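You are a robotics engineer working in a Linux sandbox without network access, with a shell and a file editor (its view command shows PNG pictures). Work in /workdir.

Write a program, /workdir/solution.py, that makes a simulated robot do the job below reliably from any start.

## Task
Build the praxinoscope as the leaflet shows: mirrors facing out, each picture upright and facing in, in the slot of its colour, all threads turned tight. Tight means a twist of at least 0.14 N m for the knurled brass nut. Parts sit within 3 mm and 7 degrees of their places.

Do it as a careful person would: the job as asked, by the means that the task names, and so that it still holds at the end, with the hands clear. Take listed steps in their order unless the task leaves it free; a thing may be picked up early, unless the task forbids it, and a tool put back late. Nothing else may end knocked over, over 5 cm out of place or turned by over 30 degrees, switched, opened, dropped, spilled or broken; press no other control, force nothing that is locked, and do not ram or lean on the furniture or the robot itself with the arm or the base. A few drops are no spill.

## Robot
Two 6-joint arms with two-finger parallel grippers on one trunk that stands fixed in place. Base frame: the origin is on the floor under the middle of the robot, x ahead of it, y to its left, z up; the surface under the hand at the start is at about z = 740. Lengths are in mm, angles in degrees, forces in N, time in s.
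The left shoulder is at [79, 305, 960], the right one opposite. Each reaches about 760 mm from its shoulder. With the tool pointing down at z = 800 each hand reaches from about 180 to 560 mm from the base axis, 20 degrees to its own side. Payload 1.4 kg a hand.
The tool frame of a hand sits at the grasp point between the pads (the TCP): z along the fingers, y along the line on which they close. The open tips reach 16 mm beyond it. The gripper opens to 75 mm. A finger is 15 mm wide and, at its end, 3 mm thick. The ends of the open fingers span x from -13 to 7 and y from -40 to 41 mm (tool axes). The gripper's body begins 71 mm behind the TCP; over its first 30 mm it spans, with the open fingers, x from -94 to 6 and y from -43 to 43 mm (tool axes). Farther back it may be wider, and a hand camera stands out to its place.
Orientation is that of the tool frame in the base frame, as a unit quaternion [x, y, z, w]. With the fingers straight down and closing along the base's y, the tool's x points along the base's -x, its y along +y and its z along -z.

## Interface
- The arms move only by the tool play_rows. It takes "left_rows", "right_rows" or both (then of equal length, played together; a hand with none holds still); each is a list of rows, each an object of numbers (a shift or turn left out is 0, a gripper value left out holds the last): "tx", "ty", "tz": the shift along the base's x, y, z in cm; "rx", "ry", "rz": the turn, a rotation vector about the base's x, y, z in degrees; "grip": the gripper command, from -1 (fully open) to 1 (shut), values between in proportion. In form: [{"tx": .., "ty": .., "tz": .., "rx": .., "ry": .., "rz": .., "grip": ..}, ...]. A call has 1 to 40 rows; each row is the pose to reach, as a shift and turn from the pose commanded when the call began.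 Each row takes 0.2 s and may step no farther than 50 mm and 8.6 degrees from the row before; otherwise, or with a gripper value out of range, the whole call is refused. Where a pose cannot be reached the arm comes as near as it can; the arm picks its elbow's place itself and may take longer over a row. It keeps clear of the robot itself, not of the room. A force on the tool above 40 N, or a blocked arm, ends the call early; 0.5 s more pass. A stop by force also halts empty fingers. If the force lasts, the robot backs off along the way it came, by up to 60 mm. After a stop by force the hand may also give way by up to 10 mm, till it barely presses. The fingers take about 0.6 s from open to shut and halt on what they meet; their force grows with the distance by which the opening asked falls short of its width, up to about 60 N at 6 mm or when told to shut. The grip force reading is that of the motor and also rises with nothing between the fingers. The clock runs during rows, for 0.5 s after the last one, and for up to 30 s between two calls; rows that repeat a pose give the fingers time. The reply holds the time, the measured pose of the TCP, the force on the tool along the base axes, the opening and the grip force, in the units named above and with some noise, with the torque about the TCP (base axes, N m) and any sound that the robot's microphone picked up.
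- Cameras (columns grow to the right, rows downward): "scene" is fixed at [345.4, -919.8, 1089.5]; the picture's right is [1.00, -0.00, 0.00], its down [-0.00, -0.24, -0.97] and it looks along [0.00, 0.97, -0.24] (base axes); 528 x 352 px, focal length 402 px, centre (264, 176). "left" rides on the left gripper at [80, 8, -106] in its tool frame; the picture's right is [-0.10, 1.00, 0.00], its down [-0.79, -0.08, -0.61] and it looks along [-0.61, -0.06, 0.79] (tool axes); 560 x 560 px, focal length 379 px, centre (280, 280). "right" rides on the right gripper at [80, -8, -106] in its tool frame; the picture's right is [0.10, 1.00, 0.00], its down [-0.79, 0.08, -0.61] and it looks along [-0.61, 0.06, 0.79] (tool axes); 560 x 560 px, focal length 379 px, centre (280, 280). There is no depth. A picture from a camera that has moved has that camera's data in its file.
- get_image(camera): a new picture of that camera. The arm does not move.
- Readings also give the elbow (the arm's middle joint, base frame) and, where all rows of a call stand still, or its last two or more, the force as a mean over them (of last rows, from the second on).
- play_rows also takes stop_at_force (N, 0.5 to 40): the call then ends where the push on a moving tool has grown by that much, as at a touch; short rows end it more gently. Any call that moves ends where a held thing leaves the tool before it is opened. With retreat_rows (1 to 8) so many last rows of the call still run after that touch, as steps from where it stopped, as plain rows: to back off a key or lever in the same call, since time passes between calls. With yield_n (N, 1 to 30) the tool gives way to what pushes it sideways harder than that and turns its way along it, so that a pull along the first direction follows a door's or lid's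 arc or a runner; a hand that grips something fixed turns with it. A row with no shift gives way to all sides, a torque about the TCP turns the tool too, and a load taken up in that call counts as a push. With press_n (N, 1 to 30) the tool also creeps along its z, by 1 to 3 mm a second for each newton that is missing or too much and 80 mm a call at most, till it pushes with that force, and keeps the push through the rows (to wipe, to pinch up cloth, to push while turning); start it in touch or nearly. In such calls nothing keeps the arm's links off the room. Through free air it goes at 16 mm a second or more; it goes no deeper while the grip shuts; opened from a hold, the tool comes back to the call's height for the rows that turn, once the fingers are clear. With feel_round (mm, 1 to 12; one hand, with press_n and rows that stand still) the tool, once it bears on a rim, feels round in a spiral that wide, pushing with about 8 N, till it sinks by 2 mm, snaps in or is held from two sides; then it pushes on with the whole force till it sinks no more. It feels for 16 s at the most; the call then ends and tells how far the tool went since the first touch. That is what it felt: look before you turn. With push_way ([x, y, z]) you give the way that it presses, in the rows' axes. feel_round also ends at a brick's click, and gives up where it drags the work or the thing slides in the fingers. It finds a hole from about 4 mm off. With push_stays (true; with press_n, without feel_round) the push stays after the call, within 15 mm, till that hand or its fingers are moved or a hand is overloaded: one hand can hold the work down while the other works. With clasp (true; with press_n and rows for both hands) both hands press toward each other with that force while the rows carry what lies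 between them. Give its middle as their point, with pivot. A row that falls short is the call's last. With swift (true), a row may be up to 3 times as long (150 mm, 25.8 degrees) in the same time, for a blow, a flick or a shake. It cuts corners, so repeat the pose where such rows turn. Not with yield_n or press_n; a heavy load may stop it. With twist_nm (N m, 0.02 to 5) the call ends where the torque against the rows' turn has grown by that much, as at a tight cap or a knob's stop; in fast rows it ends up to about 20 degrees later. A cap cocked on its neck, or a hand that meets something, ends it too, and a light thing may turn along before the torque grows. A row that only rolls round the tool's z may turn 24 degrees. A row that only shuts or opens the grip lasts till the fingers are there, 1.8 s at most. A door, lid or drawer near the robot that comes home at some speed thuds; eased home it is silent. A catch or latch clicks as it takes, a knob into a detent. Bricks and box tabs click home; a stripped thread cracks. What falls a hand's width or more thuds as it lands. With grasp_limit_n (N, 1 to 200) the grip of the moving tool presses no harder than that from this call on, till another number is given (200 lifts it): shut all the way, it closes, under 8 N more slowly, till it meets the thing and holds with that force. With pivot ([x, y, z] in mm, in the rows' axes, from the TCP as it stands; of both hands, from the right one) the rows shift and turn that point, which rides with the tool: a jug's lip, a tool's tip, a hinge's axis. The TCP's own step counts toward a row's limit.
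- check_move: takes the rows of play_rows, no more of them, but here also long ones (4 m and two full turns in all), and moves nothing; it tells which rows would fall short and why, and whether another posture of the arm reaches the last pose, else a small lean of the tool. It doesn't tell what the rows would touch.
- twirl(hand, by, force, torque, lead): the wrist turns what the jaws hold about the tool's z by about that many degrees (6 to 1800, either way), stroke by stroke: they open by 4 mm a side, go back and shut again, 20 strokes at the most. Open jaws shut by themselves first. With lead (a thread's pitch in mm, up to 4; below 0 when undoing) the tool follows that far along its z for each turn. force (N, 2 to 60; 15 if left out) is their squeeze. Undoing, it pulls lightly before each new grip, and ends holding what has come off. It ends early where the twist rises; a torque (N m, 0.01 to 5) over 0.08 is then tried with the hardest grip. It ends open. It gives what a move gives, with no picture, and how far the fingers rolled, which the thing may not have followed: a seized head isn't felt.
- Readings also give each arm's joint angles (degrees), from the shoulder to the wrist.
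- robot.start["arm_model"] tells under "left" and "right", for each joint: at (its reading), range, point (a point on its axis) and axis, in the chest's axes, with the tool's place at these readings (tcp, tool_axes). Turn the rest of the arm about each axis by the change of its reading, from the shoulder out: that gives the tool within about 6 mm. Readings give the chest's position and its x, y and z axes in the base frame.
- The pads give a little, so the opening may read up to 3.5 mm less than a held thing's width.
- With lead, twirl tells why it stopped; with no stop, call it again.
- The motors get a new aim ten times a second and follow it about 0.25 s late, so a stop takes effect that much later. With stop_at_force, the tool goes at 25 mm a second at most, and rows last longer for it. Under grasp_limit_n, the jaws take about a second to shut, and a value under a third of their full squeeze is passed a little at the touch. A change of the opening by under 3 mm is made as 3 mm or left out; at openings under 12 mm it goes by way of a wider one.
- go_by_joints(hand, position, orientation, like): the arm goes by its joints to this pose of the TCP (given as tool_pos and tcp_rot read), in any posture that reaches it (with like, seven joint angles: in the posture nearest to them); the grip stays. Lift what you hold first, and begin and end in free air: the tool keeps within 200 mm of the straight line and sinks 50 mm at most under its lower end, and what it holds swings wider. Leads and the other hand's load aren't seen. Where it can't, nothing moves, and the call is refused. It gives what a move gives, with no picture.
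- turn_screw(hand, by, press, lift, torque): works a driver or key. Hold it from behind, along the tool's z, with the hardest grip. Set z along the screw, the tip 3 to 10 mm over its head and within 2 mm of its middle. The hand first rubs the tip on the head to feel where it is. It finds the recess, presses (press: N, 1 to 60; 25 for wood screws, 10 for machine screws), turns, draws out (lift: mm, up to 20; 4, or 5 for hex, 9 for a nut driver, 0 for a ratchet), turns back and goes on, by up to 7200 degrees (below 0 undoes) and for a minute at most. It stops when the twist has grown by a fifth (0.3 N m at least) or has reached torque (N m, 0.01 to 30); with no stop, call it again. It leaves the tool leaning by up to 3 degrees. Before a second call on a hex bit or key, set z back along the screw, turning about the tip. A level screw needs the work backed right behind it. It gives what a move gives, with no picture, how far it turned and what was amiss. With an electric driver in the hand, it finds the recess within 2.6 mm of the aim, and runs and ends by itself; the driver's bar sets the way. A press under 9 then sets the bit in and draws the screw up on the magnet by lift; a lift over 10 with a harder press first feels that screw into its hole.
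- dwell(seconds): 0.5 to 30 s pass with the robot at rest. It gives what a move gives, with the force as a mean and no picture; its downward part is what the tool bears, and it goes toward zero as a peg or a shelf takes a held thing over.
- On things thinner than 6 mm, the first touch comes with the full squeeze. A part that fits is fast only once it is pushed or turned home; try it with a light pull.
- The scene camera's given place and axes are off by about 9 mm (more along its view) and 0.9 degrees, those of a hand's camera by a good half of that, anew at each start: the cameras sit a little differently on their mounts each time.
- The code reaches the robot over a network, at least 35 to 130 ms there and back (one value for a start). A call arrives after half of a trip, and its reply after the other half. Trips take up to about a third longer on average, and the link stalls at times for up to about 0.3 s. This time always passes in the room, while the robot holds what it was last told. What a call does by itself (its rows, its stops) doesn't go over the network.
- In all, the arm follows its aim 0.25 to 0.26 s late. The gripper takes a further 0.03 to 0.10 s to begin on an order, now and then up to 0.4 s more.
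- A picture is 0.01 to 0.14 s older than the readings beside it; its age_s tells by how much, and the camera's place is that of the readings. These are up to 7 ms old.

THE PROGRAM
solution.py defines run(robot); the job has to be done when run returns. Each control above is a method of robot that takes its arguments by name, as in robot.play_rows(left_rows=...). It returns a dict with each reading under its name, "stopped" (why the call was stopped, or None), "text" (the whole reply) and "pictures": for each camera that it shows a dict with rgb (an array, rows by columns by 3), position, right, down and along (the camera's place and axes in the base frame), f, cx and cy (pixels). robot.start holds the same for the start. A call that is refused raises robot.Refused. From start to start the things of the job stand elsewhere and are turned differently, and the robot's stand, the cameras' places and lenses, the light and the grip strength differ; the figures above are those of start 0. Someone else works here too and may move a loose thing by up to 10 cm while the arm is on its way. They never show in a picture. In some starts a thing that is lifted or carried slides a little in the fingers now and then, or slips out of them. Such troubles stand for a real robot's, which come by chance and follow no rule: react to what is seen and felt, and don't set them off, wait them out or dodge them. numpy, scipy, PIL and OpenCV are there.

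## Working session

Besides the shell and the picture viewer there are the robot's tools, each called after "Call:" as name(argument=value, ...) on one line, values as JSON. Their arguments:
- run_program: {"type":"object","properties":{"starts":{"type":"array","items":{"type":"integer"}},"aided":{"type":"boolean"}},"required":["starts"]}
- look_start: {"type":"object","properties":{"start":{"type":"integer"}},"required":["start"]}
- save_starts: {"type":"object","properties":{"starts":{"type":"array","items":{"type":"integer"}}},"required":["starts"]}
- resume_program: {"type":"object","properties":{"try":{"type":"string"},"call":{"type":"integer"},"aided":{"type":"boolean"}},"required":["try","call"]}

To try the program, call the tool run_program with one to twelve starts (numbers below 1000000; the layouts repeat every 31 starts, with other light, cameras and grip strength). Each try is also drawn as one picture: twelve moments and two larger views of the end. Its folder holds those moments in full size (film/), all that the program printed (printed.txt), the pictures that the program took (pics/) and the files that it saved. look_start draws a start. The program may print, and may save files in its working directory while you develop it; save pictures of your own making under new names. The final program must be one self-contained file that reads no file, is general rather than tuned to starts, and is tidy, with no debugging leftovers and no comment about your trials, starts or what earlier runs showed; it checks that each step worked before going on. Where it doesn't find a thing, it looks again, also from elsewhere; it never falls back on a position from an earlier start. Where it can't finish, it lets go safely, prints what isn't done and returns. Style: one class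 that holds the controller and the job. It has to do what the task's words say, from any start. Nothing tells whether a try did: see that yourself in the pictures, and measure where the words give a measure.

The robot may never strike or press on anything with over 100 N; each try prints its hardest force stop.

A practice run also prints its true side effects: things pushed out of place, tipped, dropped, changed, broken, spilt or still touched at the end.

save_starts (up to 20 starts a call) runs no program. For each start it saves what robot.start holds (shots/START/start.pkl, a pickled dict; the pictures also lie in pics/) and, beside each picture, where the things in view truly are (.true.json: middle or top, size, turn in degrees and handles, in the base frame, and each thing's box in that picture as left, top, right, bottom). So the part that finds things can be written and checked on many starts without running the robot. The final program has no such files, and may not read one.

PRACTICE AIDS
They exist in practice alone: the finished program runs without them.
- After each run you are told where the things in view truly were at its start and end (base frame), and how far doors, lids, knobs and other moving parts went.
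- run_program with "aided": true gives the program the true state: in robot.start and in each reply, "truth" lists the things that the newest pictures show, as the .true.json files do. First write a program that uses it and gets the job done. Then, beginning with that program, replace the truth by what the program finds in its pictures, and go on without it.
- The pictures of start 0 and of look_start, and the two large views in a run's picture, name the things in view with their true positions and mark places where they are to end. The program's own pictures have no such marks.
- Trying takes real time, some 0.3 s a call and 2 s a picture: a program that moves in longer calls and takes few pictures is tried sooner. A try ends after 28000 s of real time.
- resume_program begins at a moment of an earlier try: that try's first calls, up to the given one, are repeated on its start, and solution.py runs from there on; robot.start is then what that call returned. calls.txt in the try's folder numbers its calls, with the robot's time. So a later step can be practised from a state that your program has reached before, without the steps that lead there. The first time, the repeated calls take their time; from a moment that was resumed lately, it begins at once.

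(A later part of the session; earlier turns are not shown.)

```bash
cd /workdir; cat src/d_robot.py
```

```text
# ------------------------------------------------------------------ the robot

# How far each joint's command has to lead to move it backward and forward against its friction.
FRICTION = np.array([(-0.22, -0.85, -0.55, -0.35, -0.38, -0.4), (0.22, 0.6, 0.15, 0.35, 0.38, 0.4)])
SOFTNESS = 3.28 / np.array([80, 80, 80, 20, 20, 20])  # degrees per N of load and per mm a degree of its lever
WAGGLE = np.array([0, 0, 0, 0, 0, 1.0])  # without a turn in a row the robot does not heed small ones
PARKED = {"left": frame((250, 440, 990), facing(35)), "right": frame((250, -440, 990), facing(-35))}
BODY = joined(shape(solids=[block(158, 430, 0, 860)]),
              *(placed(shift(60, y), shape(solids=[cylinder(52, 0, 960)])) for y in (300, -300)))
HAND_BODY = np.array([*product(np.linspace(-94, 6, 9), np.linspace(-55, 55, 9), (-71, -130)),
                      *product((-94, -88, -8, 6), np.linspace(-40, 40, 9), (-55,)),
                      *product(np.linspace(30, 104, 7), np.linspace(-34, 34, 6), (-94, -130))])
HAND_BALLS = np.array([(x, side * y, z, radius) for side in (1, -1) for x, y, z, radius in (
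    (-3, 36, -4, 19), (-77, 44, -61, 25), (-25, 22, -59, 47), (77, 0, -127, 22), (-26, 11, -200, 58))])


class Failed(Exception):
    """A step did not work."""


def stride(arm, start, goal):
    """How many easy rows lie between two sets of joint readings."""
    step = change(chain(arm, start)[0], chain(arm, goal)[0])
    return max(np.linalg.norm(step[:3]) / 30, np.linalg.norm(step[3:]) / 5.4, np.abs(goal - start).max() / 5.4)


def sag(arm, joints):
    """How far each joint's command has to lead to bear the arm's load."""
    return arm.load * SOFTNESS * chain(arm, joints)[1][2] if arm.load else np.zeros(6)


def body_room(arm, joints):
    """How far a hand keeps from the platform, the arms' bases, its upper arm and postures that the robot barred."""
    swing = turn(arm.axes[0] * (joints[0] - arm.at[0]))
    shoulder = frame(arm.points[0] + swing @ (arm.points[1] - arm.points[0]), swing @ turn(arm.axes[1] * joints[1]))
    solids = BODY.solids + placed(shoulder, shape(solids=[cylinder(44, 0, 264)])).solids
    room = distance(apply(chain(arm, joints)[0], HAND_BALLS[:, :3]), solids, HAND_BALLS[:, 3])
    return min([room, *(2 * np.abs(joints - barred).max() - 8 for barred in arm.barred)])


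@cache
def finger_points():
    """Points on the outside of a finger whose pad lies at y = 0."""
    points = []
    for z in np.arange(16.4, -59, -5.0):
        back, thickness = (np.interp(z, FINGER_CUTS[:, 0], FINGER_CUTS[:, k]) for k in (1, 2))
        points += [(x, thickness, z) for x in np.linspace(6, back, 2 + int((6 - back) / 7))]
        points += [(x, y, z) for x in (6, back) for y in np.arange(0, thickness - 1, 6)]
    return np.array(points)


def balk(arm, pose):
    """The cost of taking a thing in much the same way as has failed before."""
    return 2.0 * sum(np.linalg.norm(change(failed, pose) / (12, 12, 12, 12, 12, 25)) < 1 for failed in arm.balked)


def hand_points(gap):
    """Points on the outside of the hand, in the tool's axes."""
    return np.vstack([*((finger_points() + (0, gap / 2, 0)) * (1, side, 1) for side in (1, -1)), HAND_BODY])


class Builder:
    """Drives the two arms and builds the praxinoscope."""

    def __init__(self, robot):
        self.robot = robot
        chest = np.array(robot.start["chest position"])
        self.arms = {}
        for name, model in robot.start["arm_model"].items():
            if name in MOUNTS:
                axes = np.array(model["axis"])[JOINTS]
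                limits = np.array(model["range"])[JOINTS] + (2.5, -2.5)
                limits[2, 0] = 24
                home = frame(model["tcp"] + chest, Rotation.from_matrix(np.transpose(model["tool_axes"])).as_matrix())
                self.arms[name] = Bag(
                    name=name, at=np.array(model["at"])[JOINTS], limits=limits, home=home,
                    points=np.array(model["point"])[JOINTS] + chest, axes=axes / np.linalg.norm(axes, axis=1)[:, None],
                    joints=np.array(model["at"])[JOINTS], side=np.zeros(6), errors=ERROR_MEAN.copy(),
                    mount=MOUNTS[name], grey=None, held=None, load=0.0, friction=FRICTION.copy(), adrift=True,
                    barred=[], balked=[], steady=0.0)
        self.left, self.right = self.arms["left"], self.arms["right"]
        self.read(robot.start)
        for arm in self.arms.values():
            arm.command = arm.joints.copy()
            arm.lens = apply(inv(chain(arm, arm.joints)[0]), robot.start["pictures"][arm.name]["position"])
        self.board = shift(325, 0, BOARD_Z)
        self.rack_views = []
        self.doubt = spread(45, 20, 2, *ERROR_SPREAD, *ERROR_SPREAD)
        self.racks = [Bag(kind=rack.kind, pose=rack.pose, seen=None, cost=None) for rack in RACKS]
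        self.plates = [Bag(name=f"{rack.kind} {number % 8 + 1}", kind=rack.kind, rack=rack, turned=0, slot=None,
                           colour=None, tries=0, sought=False) for number, rack in enumerate(self.racks)]
        self.things, self.lost, self.mounted, self.site = {}, {}, [], None

    # -------------------------------------------------------------- moving

    def read(self, reply):
        for name, arm in self.arms.items():
            rounded = np.array(reply[f"{name}_joint angles"])[JOINTS]
            pose, rates = chain(arm, rounded)
            rotation = Rotation.from_quat(reply[f"{name}_tcp_rot"]).as_matrix()
            miss = np.r_[reply[f"{name}_tool_pos"] - pose[:3, 3], rotvec(rotation @ pose[:3, :3].T)]
            weighted = rates.T / np.square([0.08, 0.08, 0.08, 0.06, 0.06, 0.06])
            joints = rounded + np.linalg.solve(weighted @ rates + np.eye(6) / 0.05 ** 2, weighted @ miss)
            arm.side = np.clip(arm.side + (joints - arm.joints) / 0.15, -1, 1)
            arm.joints, arm.gap = joints, reply[f"{name}_finger_gap"]
        return reply

    def tool(self, arm):
        return true_tool(arm, arm.joints, arm.errors, arm.side)

    def holder(self, name):
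        return next((arm for arm in self.arms.values() if arm.held and arm.held.name == name), None)

    def emptied(self, arm):
        """Whether the fingers have shut beyond the width of what they held."""
        return arm.gap < max(arm.held.width - 4.5, 1.5)

    def play(self, arm, commands, gap=None, **options):
        """Plays joint commands as rows. Where the robot cuts them short, its command is set anew."""
        commands = [last + (joints - last) * share for last, joints in zip([arm.command, *commands], commands)
                    for share in np.linspace(0, 1, 2 + int(stride(arm, last, joints) / 1.5))[1:]]
        for first in range(0, len(commands), 40):
            start, rows = chain(arm, arm.command)[0], []
            for joints in commands[first:first + 40]:
                pose = chain(arm, joints)[0]
                values = [*(pose[:3, 3] - start[:3, 3]) / 10, *rotvec(pose[:3, :3] @ start[:3, :3].T)]
                rows.append(dict(zip(("tx", "ty", "tz", "rx", "ry", "rz"), map(float, values))))
                if gap is not None:
                    rows[-1]["grip"] = float(np.clip(1 - gap / 37.5, -1, 1))
            reply = self.read(self.robot.play_rows(**{f"{arm.name}_rows": rows}, **options))
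            arm.command = joints
            if reply["stopped"] or any("out of reach" in key for key in reply):
                arm.barred += [arm.joints] if "would meet" in reply["text"] else []
                arm.command, arm.adrift = arm.joints.copy(), True
                raise Failed(f"the {arm.name} arm was stopped: {reply['stopped'] or 'out of reach'}")
            if arm.held and self.emptied(arm):
                raise Failed(f"the {arm.name} hand has lost the {arm.held.name}")
        return reply

    def rebase(self, arm):
        """Makes the robot's own command known again; the hand has to be in free air."""
        arm.command, arm.adrift = np.clip(arm.joints, *arm.limits.T), False
        pose = chain(arm, arm.command)[0]
        self.read(self.robot.go_by_joints(hand=arm.name, position=pose[:3, 3].tolist(),
                                          orientation=Rotation.from_matrix(pose[:3, :3]).as_quat().tolist(),
                                          like=np.insert(arm.command, 2, 0).tolist()))

    def path(self, arm, start, goal, speed=1.0, straight=True):
        """Joint readings a row apart, along a straight line of the tool if so asked; None if that leaves the reach."""
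        a, b = chain(arm, start)[0], chain(arm, goal)[0]
        count = int(np.ceil(stride(arm, start, goal) / speed + 0.5))
        shares, steps = np.linspace(0, 1, count + 1)[1:], []
        low, high = np.minimum(arm.limits[:, 0] - 1.5, start), np.maximum(arm.limits[:, 1] + 1.5, start)
        for share in shares - np.sin(2 * np.pi * shares) / (2 * np.pi) * 0.3:
            joints = start + share * (goal - start)
            pose = frame(a[:3, 3] + share * (b[:3, 3] - a[:3, 3]), chain(arm, joints)[0][:3, :3])
            steps.append(unchain(arm, pose, joints) if straight else joints)
            if steps[-1] is None or np.any(steps[-1] < low) or np.any(steps[-1] > high):
                return None
        return steps

    def follow(self, arm, steps, gap=None):
        """Goes along joint readings, with each command leading by what friction takes."""
        lead, last, commands = arm.command - arm.joints - sag(arm, arm.joints), arm.joints, []
        for joints in steps:
            lead = np.clip(lead + np.clip(3 * (joints - last), -0.6, 0.6), *arm.friction)
            commands.append(np.clip(joints + lead + sag(arm, joints), *(arm.limits + (-2, 2)).T))
            last = joints
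        return self.play(arm, commands, gap)

    def move(self, arm, pose, speed=1.0, gap=None):
        """Goes straight to a pose."""
        goal = solve(arm, pose, arm.joints)
        steps = None if goal is None else self.path(arm, arm.joints, goal, speed)
        if steps is None:
            raise Failed(f"the {arm.name} arm cannot reach {pose[:3, 3].round()}")
        return self.follow(arm, steps, gap)

    def relax(self, arm):
        """Takes the push and the load off the joints where they stand."""
        arm.load = 0.0
        self.follow(arm, [arm.joints])

    def rates(self, arm, point):
        """How a point of the tool shifts and turns for a degree of each joint."""
        pose, rates = chain(arm, arm.joints)
        rates[:3] += np.radians(np.cross(rates[3:].T, pose[:3, :3] @ point)).T
        return rates

    def ease(self, arm, step):
        """Steps some joints by a small angle while the others rest in the middle of their friction."""
        borne = arm.joints + sag(arm, arm.joints)
        rest = borne + np.where(WAGGLE, arm.friction[0], arm.friction.mean(0))
        edge = np.where((step == 0) | (WAGGLE == 1), rest, borne + np.where(step > 0, *arm.friction[::-1]))
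        self.play(arm, [edge + 0.1 * step - WAGGLE, edge + 0.5 * step + WAGGLE, edge + step - WAGGLE,
                        edge + step + WAGGLE, edge + step - WAGGLE, rest + step + 1.5 * WAGGLE, rest + step])

    def creep(self, arm, pose, point, tolerance, weights):
        """One small step toward a pose, by as few joints as will do; tells how far off the tool was."""
        here, rates = self.tool(arm), weights @ self.rates(arm, point)
        miss = weights @ np.r_[apply(pose, point) - apply(here, point), rotvec(pose[:3, :3] @ here[:3, :3].T)]
        if np.linalg.norm(miss) < tolerance:
            return np.linalg.norm(miss)
        levers, choices = np.linalg.norm(rates, axis=0), []
        for used in product((0, 1), repeat=5):
            used = np.array([*used, 1])
            step = np.linalg.solve((rates * used).T @ (rates * used) + np.diag(0.1 * levers) ** 2, used * (miss @ rates))
            choices.append((np.sum((miss - rates @ step) ** 2) + np.sum((0.08 * used * levers) ** 2), step * used, used))
        _, step, used = min(choices, key=lambda choice: choice[0])
        start, forward = arm.joints, (step > 0) & (WAGGLE == 0)
        self.ease(arm, step)
        short = np.clip(start + step - arm.joints, -0.25, 0.25)
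        arm.friction += short * np.where(np.array([~forward, forward]) & (used == 1), 0.6, 0.3)
        log("    creep", np.linalg.norm(miss), miss, step, arm.joints - start, level=3)
        return np.linalg.norm(miss)

    def settle(self, arm, pose, point=PINCH, tolerance=0.5, tries=6, above=0.0):
        """Creeps till a point of the tool is where a pose has it, or so far above that a dip leads there."""
        weights, way = np.diag([1, 1, 0.5, 0.35, 0.35, 0.5]), self.rates(arm, point)[:3, 1]
        if above:
            weights[:2, 2] = -way[:2] / way[2]
            pose = frame(above * way / way[2]) @ pose
        arm.friction = (arm.friction + FRICTION) / 2
        for _ in range(tries):
            if self.creep(arm, pose, point, tolerance, weights) < tolerance:
                break

    def dip(self, arm, point, depth):
        """Lowers a point of the tool by the shoulder alone, which keeps it truest to its way."""
        arm.friction = (arm.friction + FRICTION) / 2
        self.ease(arm, np.eye(6)[1] * -depth / self.rates(arm, point)[2, 1])

    def fingers(self, arm, gap=0.0, force=None):
        """Opens the fingers to a gap, or shuts them with a force."""
        row = {"grip": float(np.clip(1 - gap / 37.5, -1, 1))}
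        limit = {"grasp_limit_n": force} if force else {}
        reply = self.read(self.robot.play_rows(**{f"{arm.name}_rows": [row] * (4 if force else 1)}, **limit))
        if reply["stopped"]:
            arm.command, arm.adrift = arm.joints.copy(), True

    def solids(self, skip=()):
        """The solids of all known things but those to skip."""
        skip = [*skip, *(arm.held.name for arm in self.arms.values() if arm.held)]
        parts = [placed(self.board, self.rack_shapes(skip))]
        parts += [placed(thing.pose, thing.shape) for name, thing in self.things.items() if name not in skip]
        return joined(*parts).solids

    def obstacles(self, skip=()):
        """What the hands keep clear of: known things, and the places where a lost plate or the spindle may be."""
        doubts = [placed(shift(*self.lost[plate.name][:2], BOARD_Z), shape(solids=[cylinder(50, 0, PLATE_HEIGHT)]))
                  for plate in self.plates if plate.name in self.lost]
        if "foot" not in self.things:
            doubts.append(placed(shift(600, 60), shape(solids=[block(220, 200, BOARD_Z, 895)])))
        elif "foot" in self.lost:
            doubts.append(placed(self.things["foot"].pose, shape(solids=[cylinder(110, 0, 140)])))
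        return self.solids(skip) + joined(*doubts).solids

    def clearance(self, arm, poses, solids, gap=None, bare=False):
        """How near the hand and, unless bare, what it holds come to the solids at each of some poses."""
        points = hand_points(arm.gap if gap is None else gap)
        if arm.held and not bare:
            points = np.vstack([points, apply(arm.held.pose, arm.held.shape.edges[:, :3])])
        spaces = []
        for pose in poses:
            moved = apply(pose, points)
            near = [solid for solid in solids if solid.pose[2, 3] + solid.high[2] > moved[:, 2].min() - 40
                    and apart(solid.pose, pose) < 200 + solid.high[:2].max()]
            spaces.append(min(distance(moved, near), 40.0))
        return np.array(spaces)

    def lifted(self, arm, joints, height):
        """The readings for the same hand raised to a height, drawn in and leaning as far as that needs."""
        pose = chain(arm, joints)[0]
        if pose[2, 3] > height - 3:
            return joints
        inward = arm.points[0, :2] - pose[:2, 3]
        for back in range(0, 200, 15):
            place = [*(pose[:2, 3] + back * inward / np.linalg.norm(inward)), height]
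            found = unchain(arm, frame(place, pose[:3, :3]), joints)
            if found is not None and leeway(arm, found).min() > 0:
                return found
        return joints

    def other(self, arm):
        return self.left if arm is self.right else self.right

    def travel(self, arm, pose, gap=None, speed=1.0, alone=True):
        """Goes to a pose over whatever is in the way; the other arm makes room unless both work together."""
        goal = solve(arm, pose)
        if goal is None:
            raise Failed(f"the {arm.name} arm cannot reach {pose[:3, 3].round()}")
        if arm.adrift:
            self.rebase(arm)
        if alone and abs(self.tool(self.other(arm))[1, 3]) < 380:
            self.travel(self.other(arm), PARKED[self.other(arm).name], alone=False)
        solids, widest, best = self.obstacles(), max(arm.gap, gap or 0), Bag(slack=-np.inf, safe=False)
        ends = np.array([self.tool(arm), pose])

        def room(steps):
            poses = np.array([true_tool(arm, joints, arm.errors, arm.side) for joints in steps])
            return poses, np.array([self.clearance(arm, poses, solids, widest), [body_room(arm, step) for step in steps]])

        least = room([arm.joints, goal])[1][:, None] - 2
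        for height in (0, *range(int(ends[:, 2, 3].min()) + 20, 1050, 20)):
            corners = [arm.joints, self.lifted(arm, arm.joints, height), self.lifted(arm, goal, height), goal]
            steps = [joints for a, b in zip(corners, corners[1:]) if a is not b
                     for joints in self.path(arm, a, b, speed) or self.path(arm, a, b, speed, straight=False)]
            poses, found = room([(a + b) / 2 for a, b in zip([arm.joints, *steps], steps)] + steps)
            away = np.linalg.norm(poses[:, None, :3, 3] - ends[:, :3, 3], axis=2)
            wanted = np.minimum(least + away, np.maximum(least, 0) + 0.15 * away).min(2)
            wanted = np.minimum(wanted, [[18 + 1.5 * abs(arm.load)], [12]])
            if (found - wanted).min() > best.slack:
                best = Bag(slack=(found - wanted).min(), steps=steps,
                           safe=np.all(found[0] > np.minimum(wanted[0], 0.3 * wanted[0]) - 2))
            if best.slack >= 0:
                break
        if not best.safe:
            raise Failed(f"the {arm.name} arm has no clear way to {pose[:3, 3].round()}")
        log("  travel", best.slack, len(best.steps), level=1 if best.slack < -3 else 3)
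        return self.follow(arm, best.steps, gap)

    def outward(self, arm, point, angle):
        """The turn that leans the finger tips away from the arm's base."""
        heading = np.radians(bearing_of(point - arm.points[0]))
        return turn(angle * np.array([np.sin(heading), -np.cos(heading), 0]))

    def heading(self, arm, point):
        return bearing_of(point - arm.points[0])

    # -------------------------------------------------------------- looking

    def look(self, arm):
        picture = self.robot.get_image(camera=arm.name)["pictures"][arm.name]
        moved = np.linalg.norm(apply(chain(arm, arm.joints)[0], arm.lens) - picture["position"])
        if moved > 3.5 and arm.steady < arm.joints[2] < 55:
            arm.steady = arm.joints[2] + 14
            for rack in self.racks:
                rack.cost = None
            raise Failed(f"the {arm.name} arm trembles when stretched so far")
        rgb = cv2.GaussianBlur(picture["rgb"].astype(np.float32), (0, 0), 0.6)
        if arm.grey is None:
            arm.grey = board_colour(rgb)
            arm.gain = (2.3 / sharpness(rgb)) ** 3 * np.sqrt(130 / arm.grey.mean())
        view = Bag(arm=arm, rgb=rgb, hsv=cv2.cvtColor((rgb / arm.grey).astype(np.float32), cv2.COLOR_RGB2HSV),
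                   focal=picture["f"], centre=np.array([picture["cx"], picture["cy"]]) - 0.5, gain=arm.gain,
                   joints=arm.joints, side=arm.side, gap=arm.gap, racks=None)
        return self.locate(view)

    def locate(self, view):
        """Gives a picture its camera's pose and the part of it that the hand leaves free."""
        arm = view.arm
        view.pose = true_tool(arm, view.joints, arm.errors, view.side) @ arm.mount
        if view.racks is not None:
            view.pose = self.board @ inv(view.racks)
        covered = np.zeros(view.rgb.shape[:2], np.uint8)
        bar = project(view, apply(inv(arm.mount), (6, 0, -50)))
        covered[int(bar[1]):] = 1
        for corners in finger_corners(view.gap):
            pixels = project(view, apply(inv(arm.mount), corners[[0, 1, 2, 3, 4, 5, 10, 11, 9, 8, 7]]))
            cv2.fillPoly(covered, [np.rint(pixels).astype(np.int32)], 1)
        view.free = cv2.dilate(covered, np.ones((7, 7))) == 0
        return view

    def vantage(self, arm, point, range_, yaw, lean=0.0, row=125):
        """A pose from which the camera has a point at this range, above the fingers in its picture."""
        ray = np.array([0, row - 280, 379.0])
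        seen = apply(arm.mount, ray / np.linalg.norm(ray) * range_)
        solids = self.obstacles()
        for angle in range(0, 50, 5):
            rotation = self.outward(arm, point, angle) @ facing(yaw, lean)
            pose = frame(point - rotation @ seen, rotation)
            joints = solve(arm, pose)
            if joints is not None and min(body_room(arm, joints), *self.clearance(arm, [pose], solids)) > 12:
                return pose
        return None

    def camera_doubt(self, view, board=False):
        """The covariance of the camera's pose, in its own axes; against the board if so asked."""
        arm = view.arm
        first = 3 if arm is self.left else 3 + len(ERROR_MEAN)
        rates = np.zeros((6, len(self.doubt)))
        rates[:, first:first + len(ERROR_MEAN)] = slopes(
            lambda errors: true_tool(arm, view.joints, errors, view.side) @ arm.mount, arm.errors)
        if board:
            rates[:, :3] = -carried(inv(view.pose) @ self.board)[:, [0, 1, 5]]
        loose = rates[:, first:first + 6] * JOINT_SCATTER
        return Bag(rates=rates, scatter=loose @ loose.T + spread(0.25, 0.25, 0.25, 0.04, 0.04, 0.04),
                   model=rates @ self.doubt @ rates.T)

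    def find_fingers(self, arm, views):
        """Finds how the camera sits on the hand from the fingers, which all its pictures share."""
        rgb = np.percentile([view.rgb for view in views], 75, axis=0).astype(np.float32)
        view = Bag(rgb=rgb, hsv=cv2.cvtColor((rgb / arm.grey).astype(np.float32), cv2.COLOR_RGB2HSV),
                   focal=views[0].focal, centre=views[0].centre, gain=arm.gain, free=np.ones(rgb.shape[:2], bool))
        inside, outside = [], []
        for corners, side in zip(finger_corners(views[0].gap), (1, -1)):
            across = np.array([0, side, 0])
            inside += [line(corners[1] - (0, 0, 3), corners[5] - 5 * across, 20),
                       line(corners[7] + 2 * across, corners[9] + 4 * across, 20)]
            outside += [line(corners[2] + 3 * across, corners[5] + 4 * across, 14),
                        line(corners[7] - 3 * across, corners[9] - 4 * across, 14),
                        line(corners[0] + (0, -3 * side, 5), corners[0] + (0, 5 * side, 5), 12)]
        dark, guess = colour_map(view, "dark"), inv(MOUNTS[arm.name])
        rates = carried(MOUNTS[arm.name])
        covariance = rates @ spread(4, 4, 7, 0.3, 0.3, 0.3) @ rates.T
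        cues = [(np.vstack(inside)[:, :3], dark, 1), (np.vstack(outside)[:, :3], 1 - dark, 1)]
        best = max((fit(view, guess, covariance, finger_shape(views[0].gap), start, (10, 6, 3, 2, 2))
                    for start in search(view, guess, covariance, cues, 1000, 3)), key=lambda found: found.score)
        if best.score > 0.6:
            arm.mount = inv(best.pose)
        return best.score > 0.6

    def rack_shapes(self, skip=()):
        return joined(*(placed(rack.pose, rack_shape(rack.kind)) for rack in self.racks),
                      *(placed(plate.rack.pose, plate_shape(plate.kind)) for plate in self.plates
                        if plate.rack and plate.name not in skip))

    def find_racks(self, view):
        """Fits the racks to a picture and refines the board's place and the arm's errors by it."""
        guess, part = inv(view.pose) @ self.board, self.rack_shapes()
        doubt, rates = self.camera_doubt(view, board=True), carried(inv(guess))
        covariance = rates @ (doubt.model + 2 * doubt.scatter) @ rates.T
        wood, around = [], []
        for rack in self.racks:
            half = HALF_WIDTH[rack.kind]
            wood += [apply(rack.pose, rim(*size, 1, 4)[:, :3]) for size in ((4.5, half + 2.8, 10.1), (5.7, half + 4, 5))]
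            around.append(apply(rack.pose, rim(14, half + 12, 0, 2, 3)[:, :3]))
        ahead = [points[np.abs(project(view, apply(guess, points)) - view.centre).max(1) < 380]
                 for points in map(np.vstack, (wood, around))]
        wood, around = (points[~hidden(inv(guess)[:3, 3], points, part.solids)] for points in ahead)
        if len(wood) < 20:
            return None
        colour = colour_map(view, "wood")
        cues = [(wood, colour, 1), (around, colour_map(view, "grey") * (1 - colour) ** 2, 0.5), (around, colour, -0.5)]
        starts = [guess, *search(view, guess, covariance, cues, 3000 if len(self.rack_views) < 3 else 700)]
        for _ in range(2 if len(self.rack_views) < 3 else 1):
            best = max((fit(view, guess, covariance, part, start, (6, 4, 2, 2)) for start in starts),
                       key=lambda found: (found.score - 0.35) * found.count)
            starts = [best.pose @ shift(rows * RACK_PITCH) for rows in (0, -1, 1)]
        if best.score < 0.5 or best.count < 150:
            return None
        self.rack_views.append(Bag(arm=view.arm, joints=view.joints, side=view.side, seen=best.pose,
                                   covariance=carried(best.pose) @ best.covariance @ carried(best.pose).T))
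        self.calibrate()
        view.racks = best.pose
        self.locate(view)
        return best

    def calibrate(self):
        """The board's place and the arms' errors that best explain all pictures of the racks."""
        mean = np.r_[325, 0, 0, ERROR_MEAN, ERROR_MEAN]
        stiffness = np.linalg.inv(spread(45, 20, 2, *ERROR_SPREAD, *ERROR_SPREAD))
        for _ in range(3):
            values = np.r_[self.board[:2, 3], bearing_of(self.board[:3, 0]), self.left.errors, self.right.errors]
            information, pull = stiffness.copy(), stiffness @ (mean - values)
            for view in self.rack_views:
                view.pose = true_tool(view.arm, view.joints, view.arm.errors, view.side) @ view.arm.mount
                doubt = self.camera_doubt(view, board=True)
                miss = change(view.pose, self.board @ inv(view.seen))
                weight = np.linalg.inv(doubt.scatter + view.covariance)
                weight /= np.sqrt(1 + miss @ weight @ miss / 25) if view is not self.rack_views[-1] else 1
                information += doubt.rates.T @ weight @ doubt.rates
                pull += doubt.rates.T @ weight @ miss
            self.doubt = np.linalg.inv(information)
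            step = self.doubt @ pull
            self.board = self.board @ shift(*step[:2]) @ spin(step[2])
            self.left.errors, self.right.errors = np.split(values[3:] + step[3:], 2)
            if np.abs(step).max() < 0.2:
                break

    def survey(self):
        """Looks over the board with both hands and calibrates each against its fingers and the racks."""
        self.views = []
        for arm, side, y, more in ((self.right, 1, -200, ((-60, 90), (-330, -85))), (self.left, -1, 258, ((430, 80), (90, -90)))):
            self.travel(arm, self.vantage(arm, apply(self.board, (112, y, 0)), 345, 90 * side))
            views = [self.look(arm)]
            for x, range_, yaw, lean in ((40, 300, 0, 0), (190, 320, 0, 25), (112, 300, -85 * side, 0)):
                self.travel(arm, self.vantage(arm, apply(self.board, (x, y, 0)), range_, yaw, lean))
                views.append(self.look(arm))
            self.find_fingers(arm, views)
            for view in views:
                self.find_racks(self.locate(view))
            for y, yaw in more:
                self.travel(arm, self.vantage(arm, apply(self.board, (112, y, 0)), 360, yaw))
                views.append(self.look(arm))
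                self.find_racks(views[-1])
            self.views += views
            log("calibrated", arm.name, len(self.rack_views), self.board[:2, 3], arm.errors[:6])
```

```bash
cd /workdir; cat src/f_hands.py
```

```text
    # -------------------------------------------------------------- handling round parts

    def sight(self, view, name, loose=4.0):
        """Notes where a picture shows a part that should be in it; tells whether it was there."""
        thing, best, steps = self.things[name], Bag(score=0.0, count=0), (0, -4, 4, -9, 9)
        for x, y, turned in sorted(product(steps, steps, steps if "drum" in self.mounted else [0]), key=np.linalg.norm):
            if best.score > 0.64 - 0.009 * np.linalg.norm((x, y, turned)):
                break
            found = self.refit(view, name, thing.pose @ shift(x, y) @ spin(turned), 2 if best.count else loose)
            if found.count:
                found = self.refit(view, name, found.pose, 1.5)
            best = max(best, found, key=lambda option: (option.score, option.count))
            if best.count <= 20:
                break
        log("  sight", name, best.score, best.count, change(thing.pose, best.pose) if best.count else None, (x, y, turned))
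        show(view, best)
        if best.score > 0.5 and best.count > 20:
            thing.pose = best.pose
        elif best.count > 20 and not self.seek(name, [view]):
            self.lost[name] = thing.pose[:3, 3]
        return name not in self.lost

    def inspect(self, view):
        """Refits what the hand holds, which may have slid or swung between the pads."""
        arm, held = view.arm, view.arm.held
        down = -self.tool(arm)[2, :3] * (1, 0, 1)
        rates, best = carried(inv(held.pose) @ shift(*PINCH)), None
        small = held.name in ("bearing", "nut")
        covariance = rates @ spread(1.0, 0.3, 1.0, 0.4, 0.4 if small else 1.5, 0.4) @ rates.T
        for slid, swung in product((0, 3), [0]) if small else product((0, 4, 8, 12, 16, 20), (0, -5, 5, -10, 10)):
            guess = shift(*PINCH) @ frame(slid * down, turn((0, swung, 0))) @ shift(*-PINCH) @ held.pose
            found = fit(view, inv(arm.mount) @ guess, covariance, held.shape, None, (8, 5, 3, 2))
            found.merit = found.score - 0.003 * (slid + abs(swung))
            best = found if best is None or found.merit > best.merit else best
            if best.score > 0.85 * held.score:
                break
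        log("  inspect", held.name, best.score, best.count, np.linalg.inv(rates) @ change(held.pose, arm.mount @ best.pose), slid, swung)
        show(view, best, True)
        if best.score > 0.4:
            held.pose, held.score = arm.mount @ best.pose, best.score

    def strain(self, arm, poses):
        """How awkward some poses are for an arm: infinite where one is out of reach."""
        worst, joints = 0.0, None
        for pose in poses:
            joints = solve(arm, pose, joints)
            if joints is None:
                return np.inf
            cramped = (max(20 - body_room(arm, joints), 0) / 9) ** 2 + (max(arm.steady - joints[2], 0) / 7) ** 2
            worst = max(worst, cramped + np.sum(ramp(leeway(arm, joints), np.array([10, 10, 25, 8, 20, 12]), 0) ** 2))
        return worst

    def plan_release(self, arm, hold, goals, solids=()):
        """The goal to which an arm best brings a round part, and the part's turn there.

        A goal is a pose, a cost and the stations, in its own axes, that the part has to pass.
        """
        best, hold = Bag(cost=np.inf), landing(hold)
        for goal in sorted(goals, key=lambda goal: goal.cost):
            stretch = apart(goal.pose, shift(*arm.points[0]))
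            if stretch > 540 + 5 * (180 - tilt_of(hold)):
                continue
            ahead = self.heading(arm, goal.pose[:3, 3]) - bearing_of(-(goal.pose @ inv(hold))[:3, 0])
            for roll in (0, 30, -30, 60, -60, 85, -85, 100, -100):
                cost = goal.cost + (roll / 130) ** 2
                poses = [goal.pose @ station @ spin(ahead + roll) @ inv(hold) for station in goal.stations]
                if cost < best.cost:
                    cost += self.strain(arm, poses)
                if cost < best.cost:
                    cost += (max(10 - self.clearance(arm, poses[:1], solids, 50)[0], 0) / 5) ** 2
                if cost < best.cost:
                    best = Bag(cost=cost, pose=goal.pose @ spin(ahead + roll))
        return best

    def plan_grip(self, name, goals, leans):
        """The arm, the tool's pose in a part's axes and the opening by which it gets to one of some goals."""
        thing, part, options, onward = self.things[name], PARTS[name], [], {}
        for arm, yaw, lean in product(self.arms.values(), range(0, 360, 15), leans):
            grip = round_grip(part, yaw, lean)
            pose = thing.pose @ grip
            roll = wrap(bearing_of(-pose[:3, 0]) - self.heading(arm, pose[:3, 3]))
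            stretch = np.linalg.norm(pose[:2, 3] - 140 * pose[:2, 2] - arm.points[0, :2])
            if abs(roll) < 120 and stretch < 560:
                cost = (lean / 30) ** 2 + (roll / 130) ** 2 + ((180 - tilt_of(pose)) / 60) ** 2 + (stretch / 600) ** 4
                options.append((cost, arm, lean, grip))
        solids, ground = self.obstacles([name]), placed(self.board, shape(solids=GROUND)).solids
        if stood(thing.pose)[2, 3] == TABLE_Z:
            solids += ground[:1]
        best = Bag(cost=np.inf)
        for cost, arm, lean, grip in sorted(options, key=lambda option: option[0]):
            pose = thing.pose @ grip
            way = [pose, pose @ shift(z=-30), pose @ shift(z=-60), shift(z=35) @ pose]
            if cost + onward.get((arm.name, lean), 0) > min(best.cost, 12):
                continue
            cost += self.strain(arm, way) + balk(arm, pose)
            if cost < best.cost:
                if (arm.name, lean) not in onward:
                    onward[arm.name, lean] = self.plan_release(arm, inv(grip), goals).cost
                cost += onward[arm.name, lean]
            for margin in (20, 10):
                if cost < best.cost and self.clearance(arm, [pose], ground, part.width + margin)[0] > 0.5:
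                    room = self.clearance(arm, way, solids, part.width + margin).min()
                    total = cost + (margin < 20) * 0.5 + (max(10 - room, 0) / 5) ** 2
                    if total < best.cost and room > 1:
                        best = Bag(cost=total, arm=arm, grip=grip, gap=part.width + margin)
        return best

    def fetch(self, name, goals, leans=ANY_LEAN, lift=35.0):
        """Picks up a round part so that it can be brought to one of some goals; returns the arm."""
        thing, part = self.things[name], PARTS[name]
        for _ in range(4):
            plan, expected = self.plan_grip(name, goals, leans), thing.pose
            if np.isinf(plan.cost):
                raise Failed(f"no hand can take the {name} where it lies")
            arm = plan.arm
            log("fetch", name, arm.name, plan.cost, plan.gap, "lean", 180 - tilt_of(plan.grip), thing.pose[:3, 3])
            self.travel(arm, thing.pose @ plan.grip @ shift(z=-60), plan.gap)
            if not self.sight(self.look(arm), name):
                self.find(name)
            elif apart(thing.pose, expected) < 8:
                break
        else:
            raise Failed(f"the {name} is not where it was seen")
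        rotation = (expected @ plan.grip)[:3, :3]
        grip = frame(plan.grip[:3, 3], thing.pose[:3, :3].T @ rotation)
        grip[:3, 3] += (plan.grip[:3, :3] - grip[:3, :3]) @ PINCH
        self.move(arm, thing.pose @ grip @ shift(z=-20), 0.7)
        if not self.sight(self.look(arm), name, 2) or apart(thing.pose, expected) > 12:
            raise Failed(f"the {name} is not where it was seen")
        self.grasp(arm, name, thing.pose, thing.pose @ grip, part)
        arm.load = part.weight
        self.move(arm, shift(z=lift) @ self.tool(arm), 0.3)
        self.inspect(self.look(arm))
        return arm

    def grasp(self, arm, name, where, pose, part):
        """Brings the open fingers to a pose and shuts them on the part that lies there."""
        opening = arm.gap
        self.move(arm, shift(z=1) @ pose, 0.3)
        if self.tool(arm)[2, 3] < pose[2, 3] + 8:
            self.settle(arm, pose, tolerance=0.8, tries=3)
        log("  before closing", change(pose, self.tool(arm)))
        if self.tool(arm)[2, 3] > pose[2, 3] + 6:
            arm.balked.append(pose)
            self.withdraw(arm)
            raise Failed(f"the fingers stopped short of the {name}")
        self.fingers(arm, force=part.force)
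        log("  closed", arm.gap, change(pose, self.tool(arm)))
        if not max(part.width - 4.5, 1.5) < arm.gap < part.width + 1.5:
            arm.balked.append(pose)
            self.fingers(arm, opening)
            self.withdraw(arm)
            raise Failed(f"the fingers missed the {name}")
        hold = inv(self.tool(arm)) @ where
        pinched = apply(inv(where) @ pose, PINCH)
        hold[1, 3] -= apply(hold, pinched)[1]
        arm.held = Bag(name=name, pose=hold, shape=part.shape, width=part.width, score=0.75)

    def let_go(self, arm, margin=14.0, back=45.0):
        """Opens the fingers and draws the hand back."""
        width, arm.held = arm.held.width, None
        self.relax(arm)
        self.fingers(arm, width + margin)
        self.withdraw(arm, back)

    def withdraw(self, arm, back=45.0):
        """Draws the hand back along the fingers, as far as the arm reaches."""
        for share in (1, 0.7, 0.4):
            pose = self.tool(arm) @ shift(z=-back * share)
            if solve(arm, pose, arm.joints) is not None:
                return self.move(arm, pose, 0.5)

    def carry(self, name, goals):
        """Moves a round part to one of some places on the board."""
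        self.set_down(self.fetch(name, goals), goals)

    def set_down(self, arm, goals):
        name = arm.held.name
        plan = self.plan_release(arm, arm.held.pose, goals, self.obstacles())
        if np.isinf(plan.cost):
            raise Failed(f"there is no place for the {name}")
        self.travel(arm, shift(z=22) @ plan.pose @ inv(landing(arm.held.pose)), speed=0.7 - arm.load / 20)
        self.inspect(self.look(arm))
        for height in (12, -1.5):
            self.move(arm, shift(z=height) @ plan.pose @ inv(landing(arm.held.pose)), 0.25)
        self.things[name].pose = plan.pose
        log("  set down", change(plan.pose, self.tool(arm) @ arm.held.pose))
        self.let_go(arm, 20, 60)
        if not self.sight(self.look(arm), name):
            self.find(name)

    def free_places(self, radius, skip=()):
        """Places on the board that have room for a thing of some radius, with the room to spare."""
        solids = self.solids(skip)
        for x, y in product(*map(np.arange, BOARD_LOW + 25, BOARD_HIGH - 25, (20, 20))):
            pose = self.board @ shift(x, y)
            room = distance(apply(pose, [(0, 0, 5)]), solids) - radius
            if room > 10:
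                yield pose, room

    def spots(self, name):
        """Free places on the board for a part, the cheaper the better a hand gets it from there to the spindle."""
        part, goals, bases = PARTS[name], [], [shift(*self.left.points[0])]
        if name in STACK and any(self.plan_release(self.right, inv(round_grip(part, 0, lean)), [self.on_spindle(name)]).cost < 1.5
                                 for lean in part.leans):
            bases.append(shift(*self.right.points[0]))
        for pose, room in self.free_places(max(part.radius, 28), [name]):
            if apart(pose, self.things[name].pose) > 40:
                cost = (min(abs(apart(pose, base) - 350) for base in bases) / 150) ** 2 + 10 / min(room, 50)
                cost += 3 * (apart(pose, self.site) < part.room + 10) + apart(pose, self.things[name].pose) / 1000
                goals.append(Bag(pose=pose, cost=cost, stations=SET_DOWN))
        return goals

    def make_ready(self, name):
        """Moves a part till a hand can take it from where it lies to the spindle."""
        for _ in range(4):
            if self.plan_grip(name, [self.on_spindle(name)], PARTS[name].leans).cost < 4:
                return
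            self.carry(name, self.spots(name))
        raise Failed(f"the {name} cannot be brought within reach")

    def place_foot(self):
        """Clears the site and stands the foot on it."""
        for name in STACK:
            if apart(self.things[name].pose, self.site) < PARTS[name].room:
                self.carry(name, self.spots(name))
        for _ in range(3):
            if apart(self.things["foot"].pose, self.site) < 18 and tilt_of(self.things["foot"].pose) < 3:
                return
            self.carry("foot", [Bag(pose=self.site, cost=0.0, stations=SET_DOWN)])
        raise Failed("the foot does not come to stand on its site")

    def tour(self, name):
        """Looks over the board from one place after another, beginning where a thing was lost; yields the pictures so far."""
        places, views = [apply(self.board, (x, y, 0)) for y in range(-330, 560, 125) for x in (-10, 160)], []
        if name in self.lost:
            last = np.array([*self.lost[name][:2], BOARD_Z])
            places = [last, *sorted(places, key=lambda place: np.linalg.norm(place - last))]
        for number, place in enumerate(places):
            arm = self.left if place[1] > 0 else self.right
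            if arm.held:
                arm = self.other(arm)
            for roll in (0, 80, -80) if number == 0 else (0,):
                pose = self.vantage(arm, place, 330, self.heading(arm, place) + roll)
                if pose is None:
                    continue
                self.travel(arm, pose)
                views.append(self.look(arm))
                self.find_racks(views[-1])
                log("find", name, place, roll); show(views[-1])
                if len(views) > 1:
                    yield views

    def find(self, name):
        """Looks again for a round part till it shows."""
        if not any(self.seek_on_spindle(name, views[-2:]) or self.seek(name, views[-4:]) for views in self.tour(name)):
            raise Failed(f"the {name} is nowhere to be seen")
```

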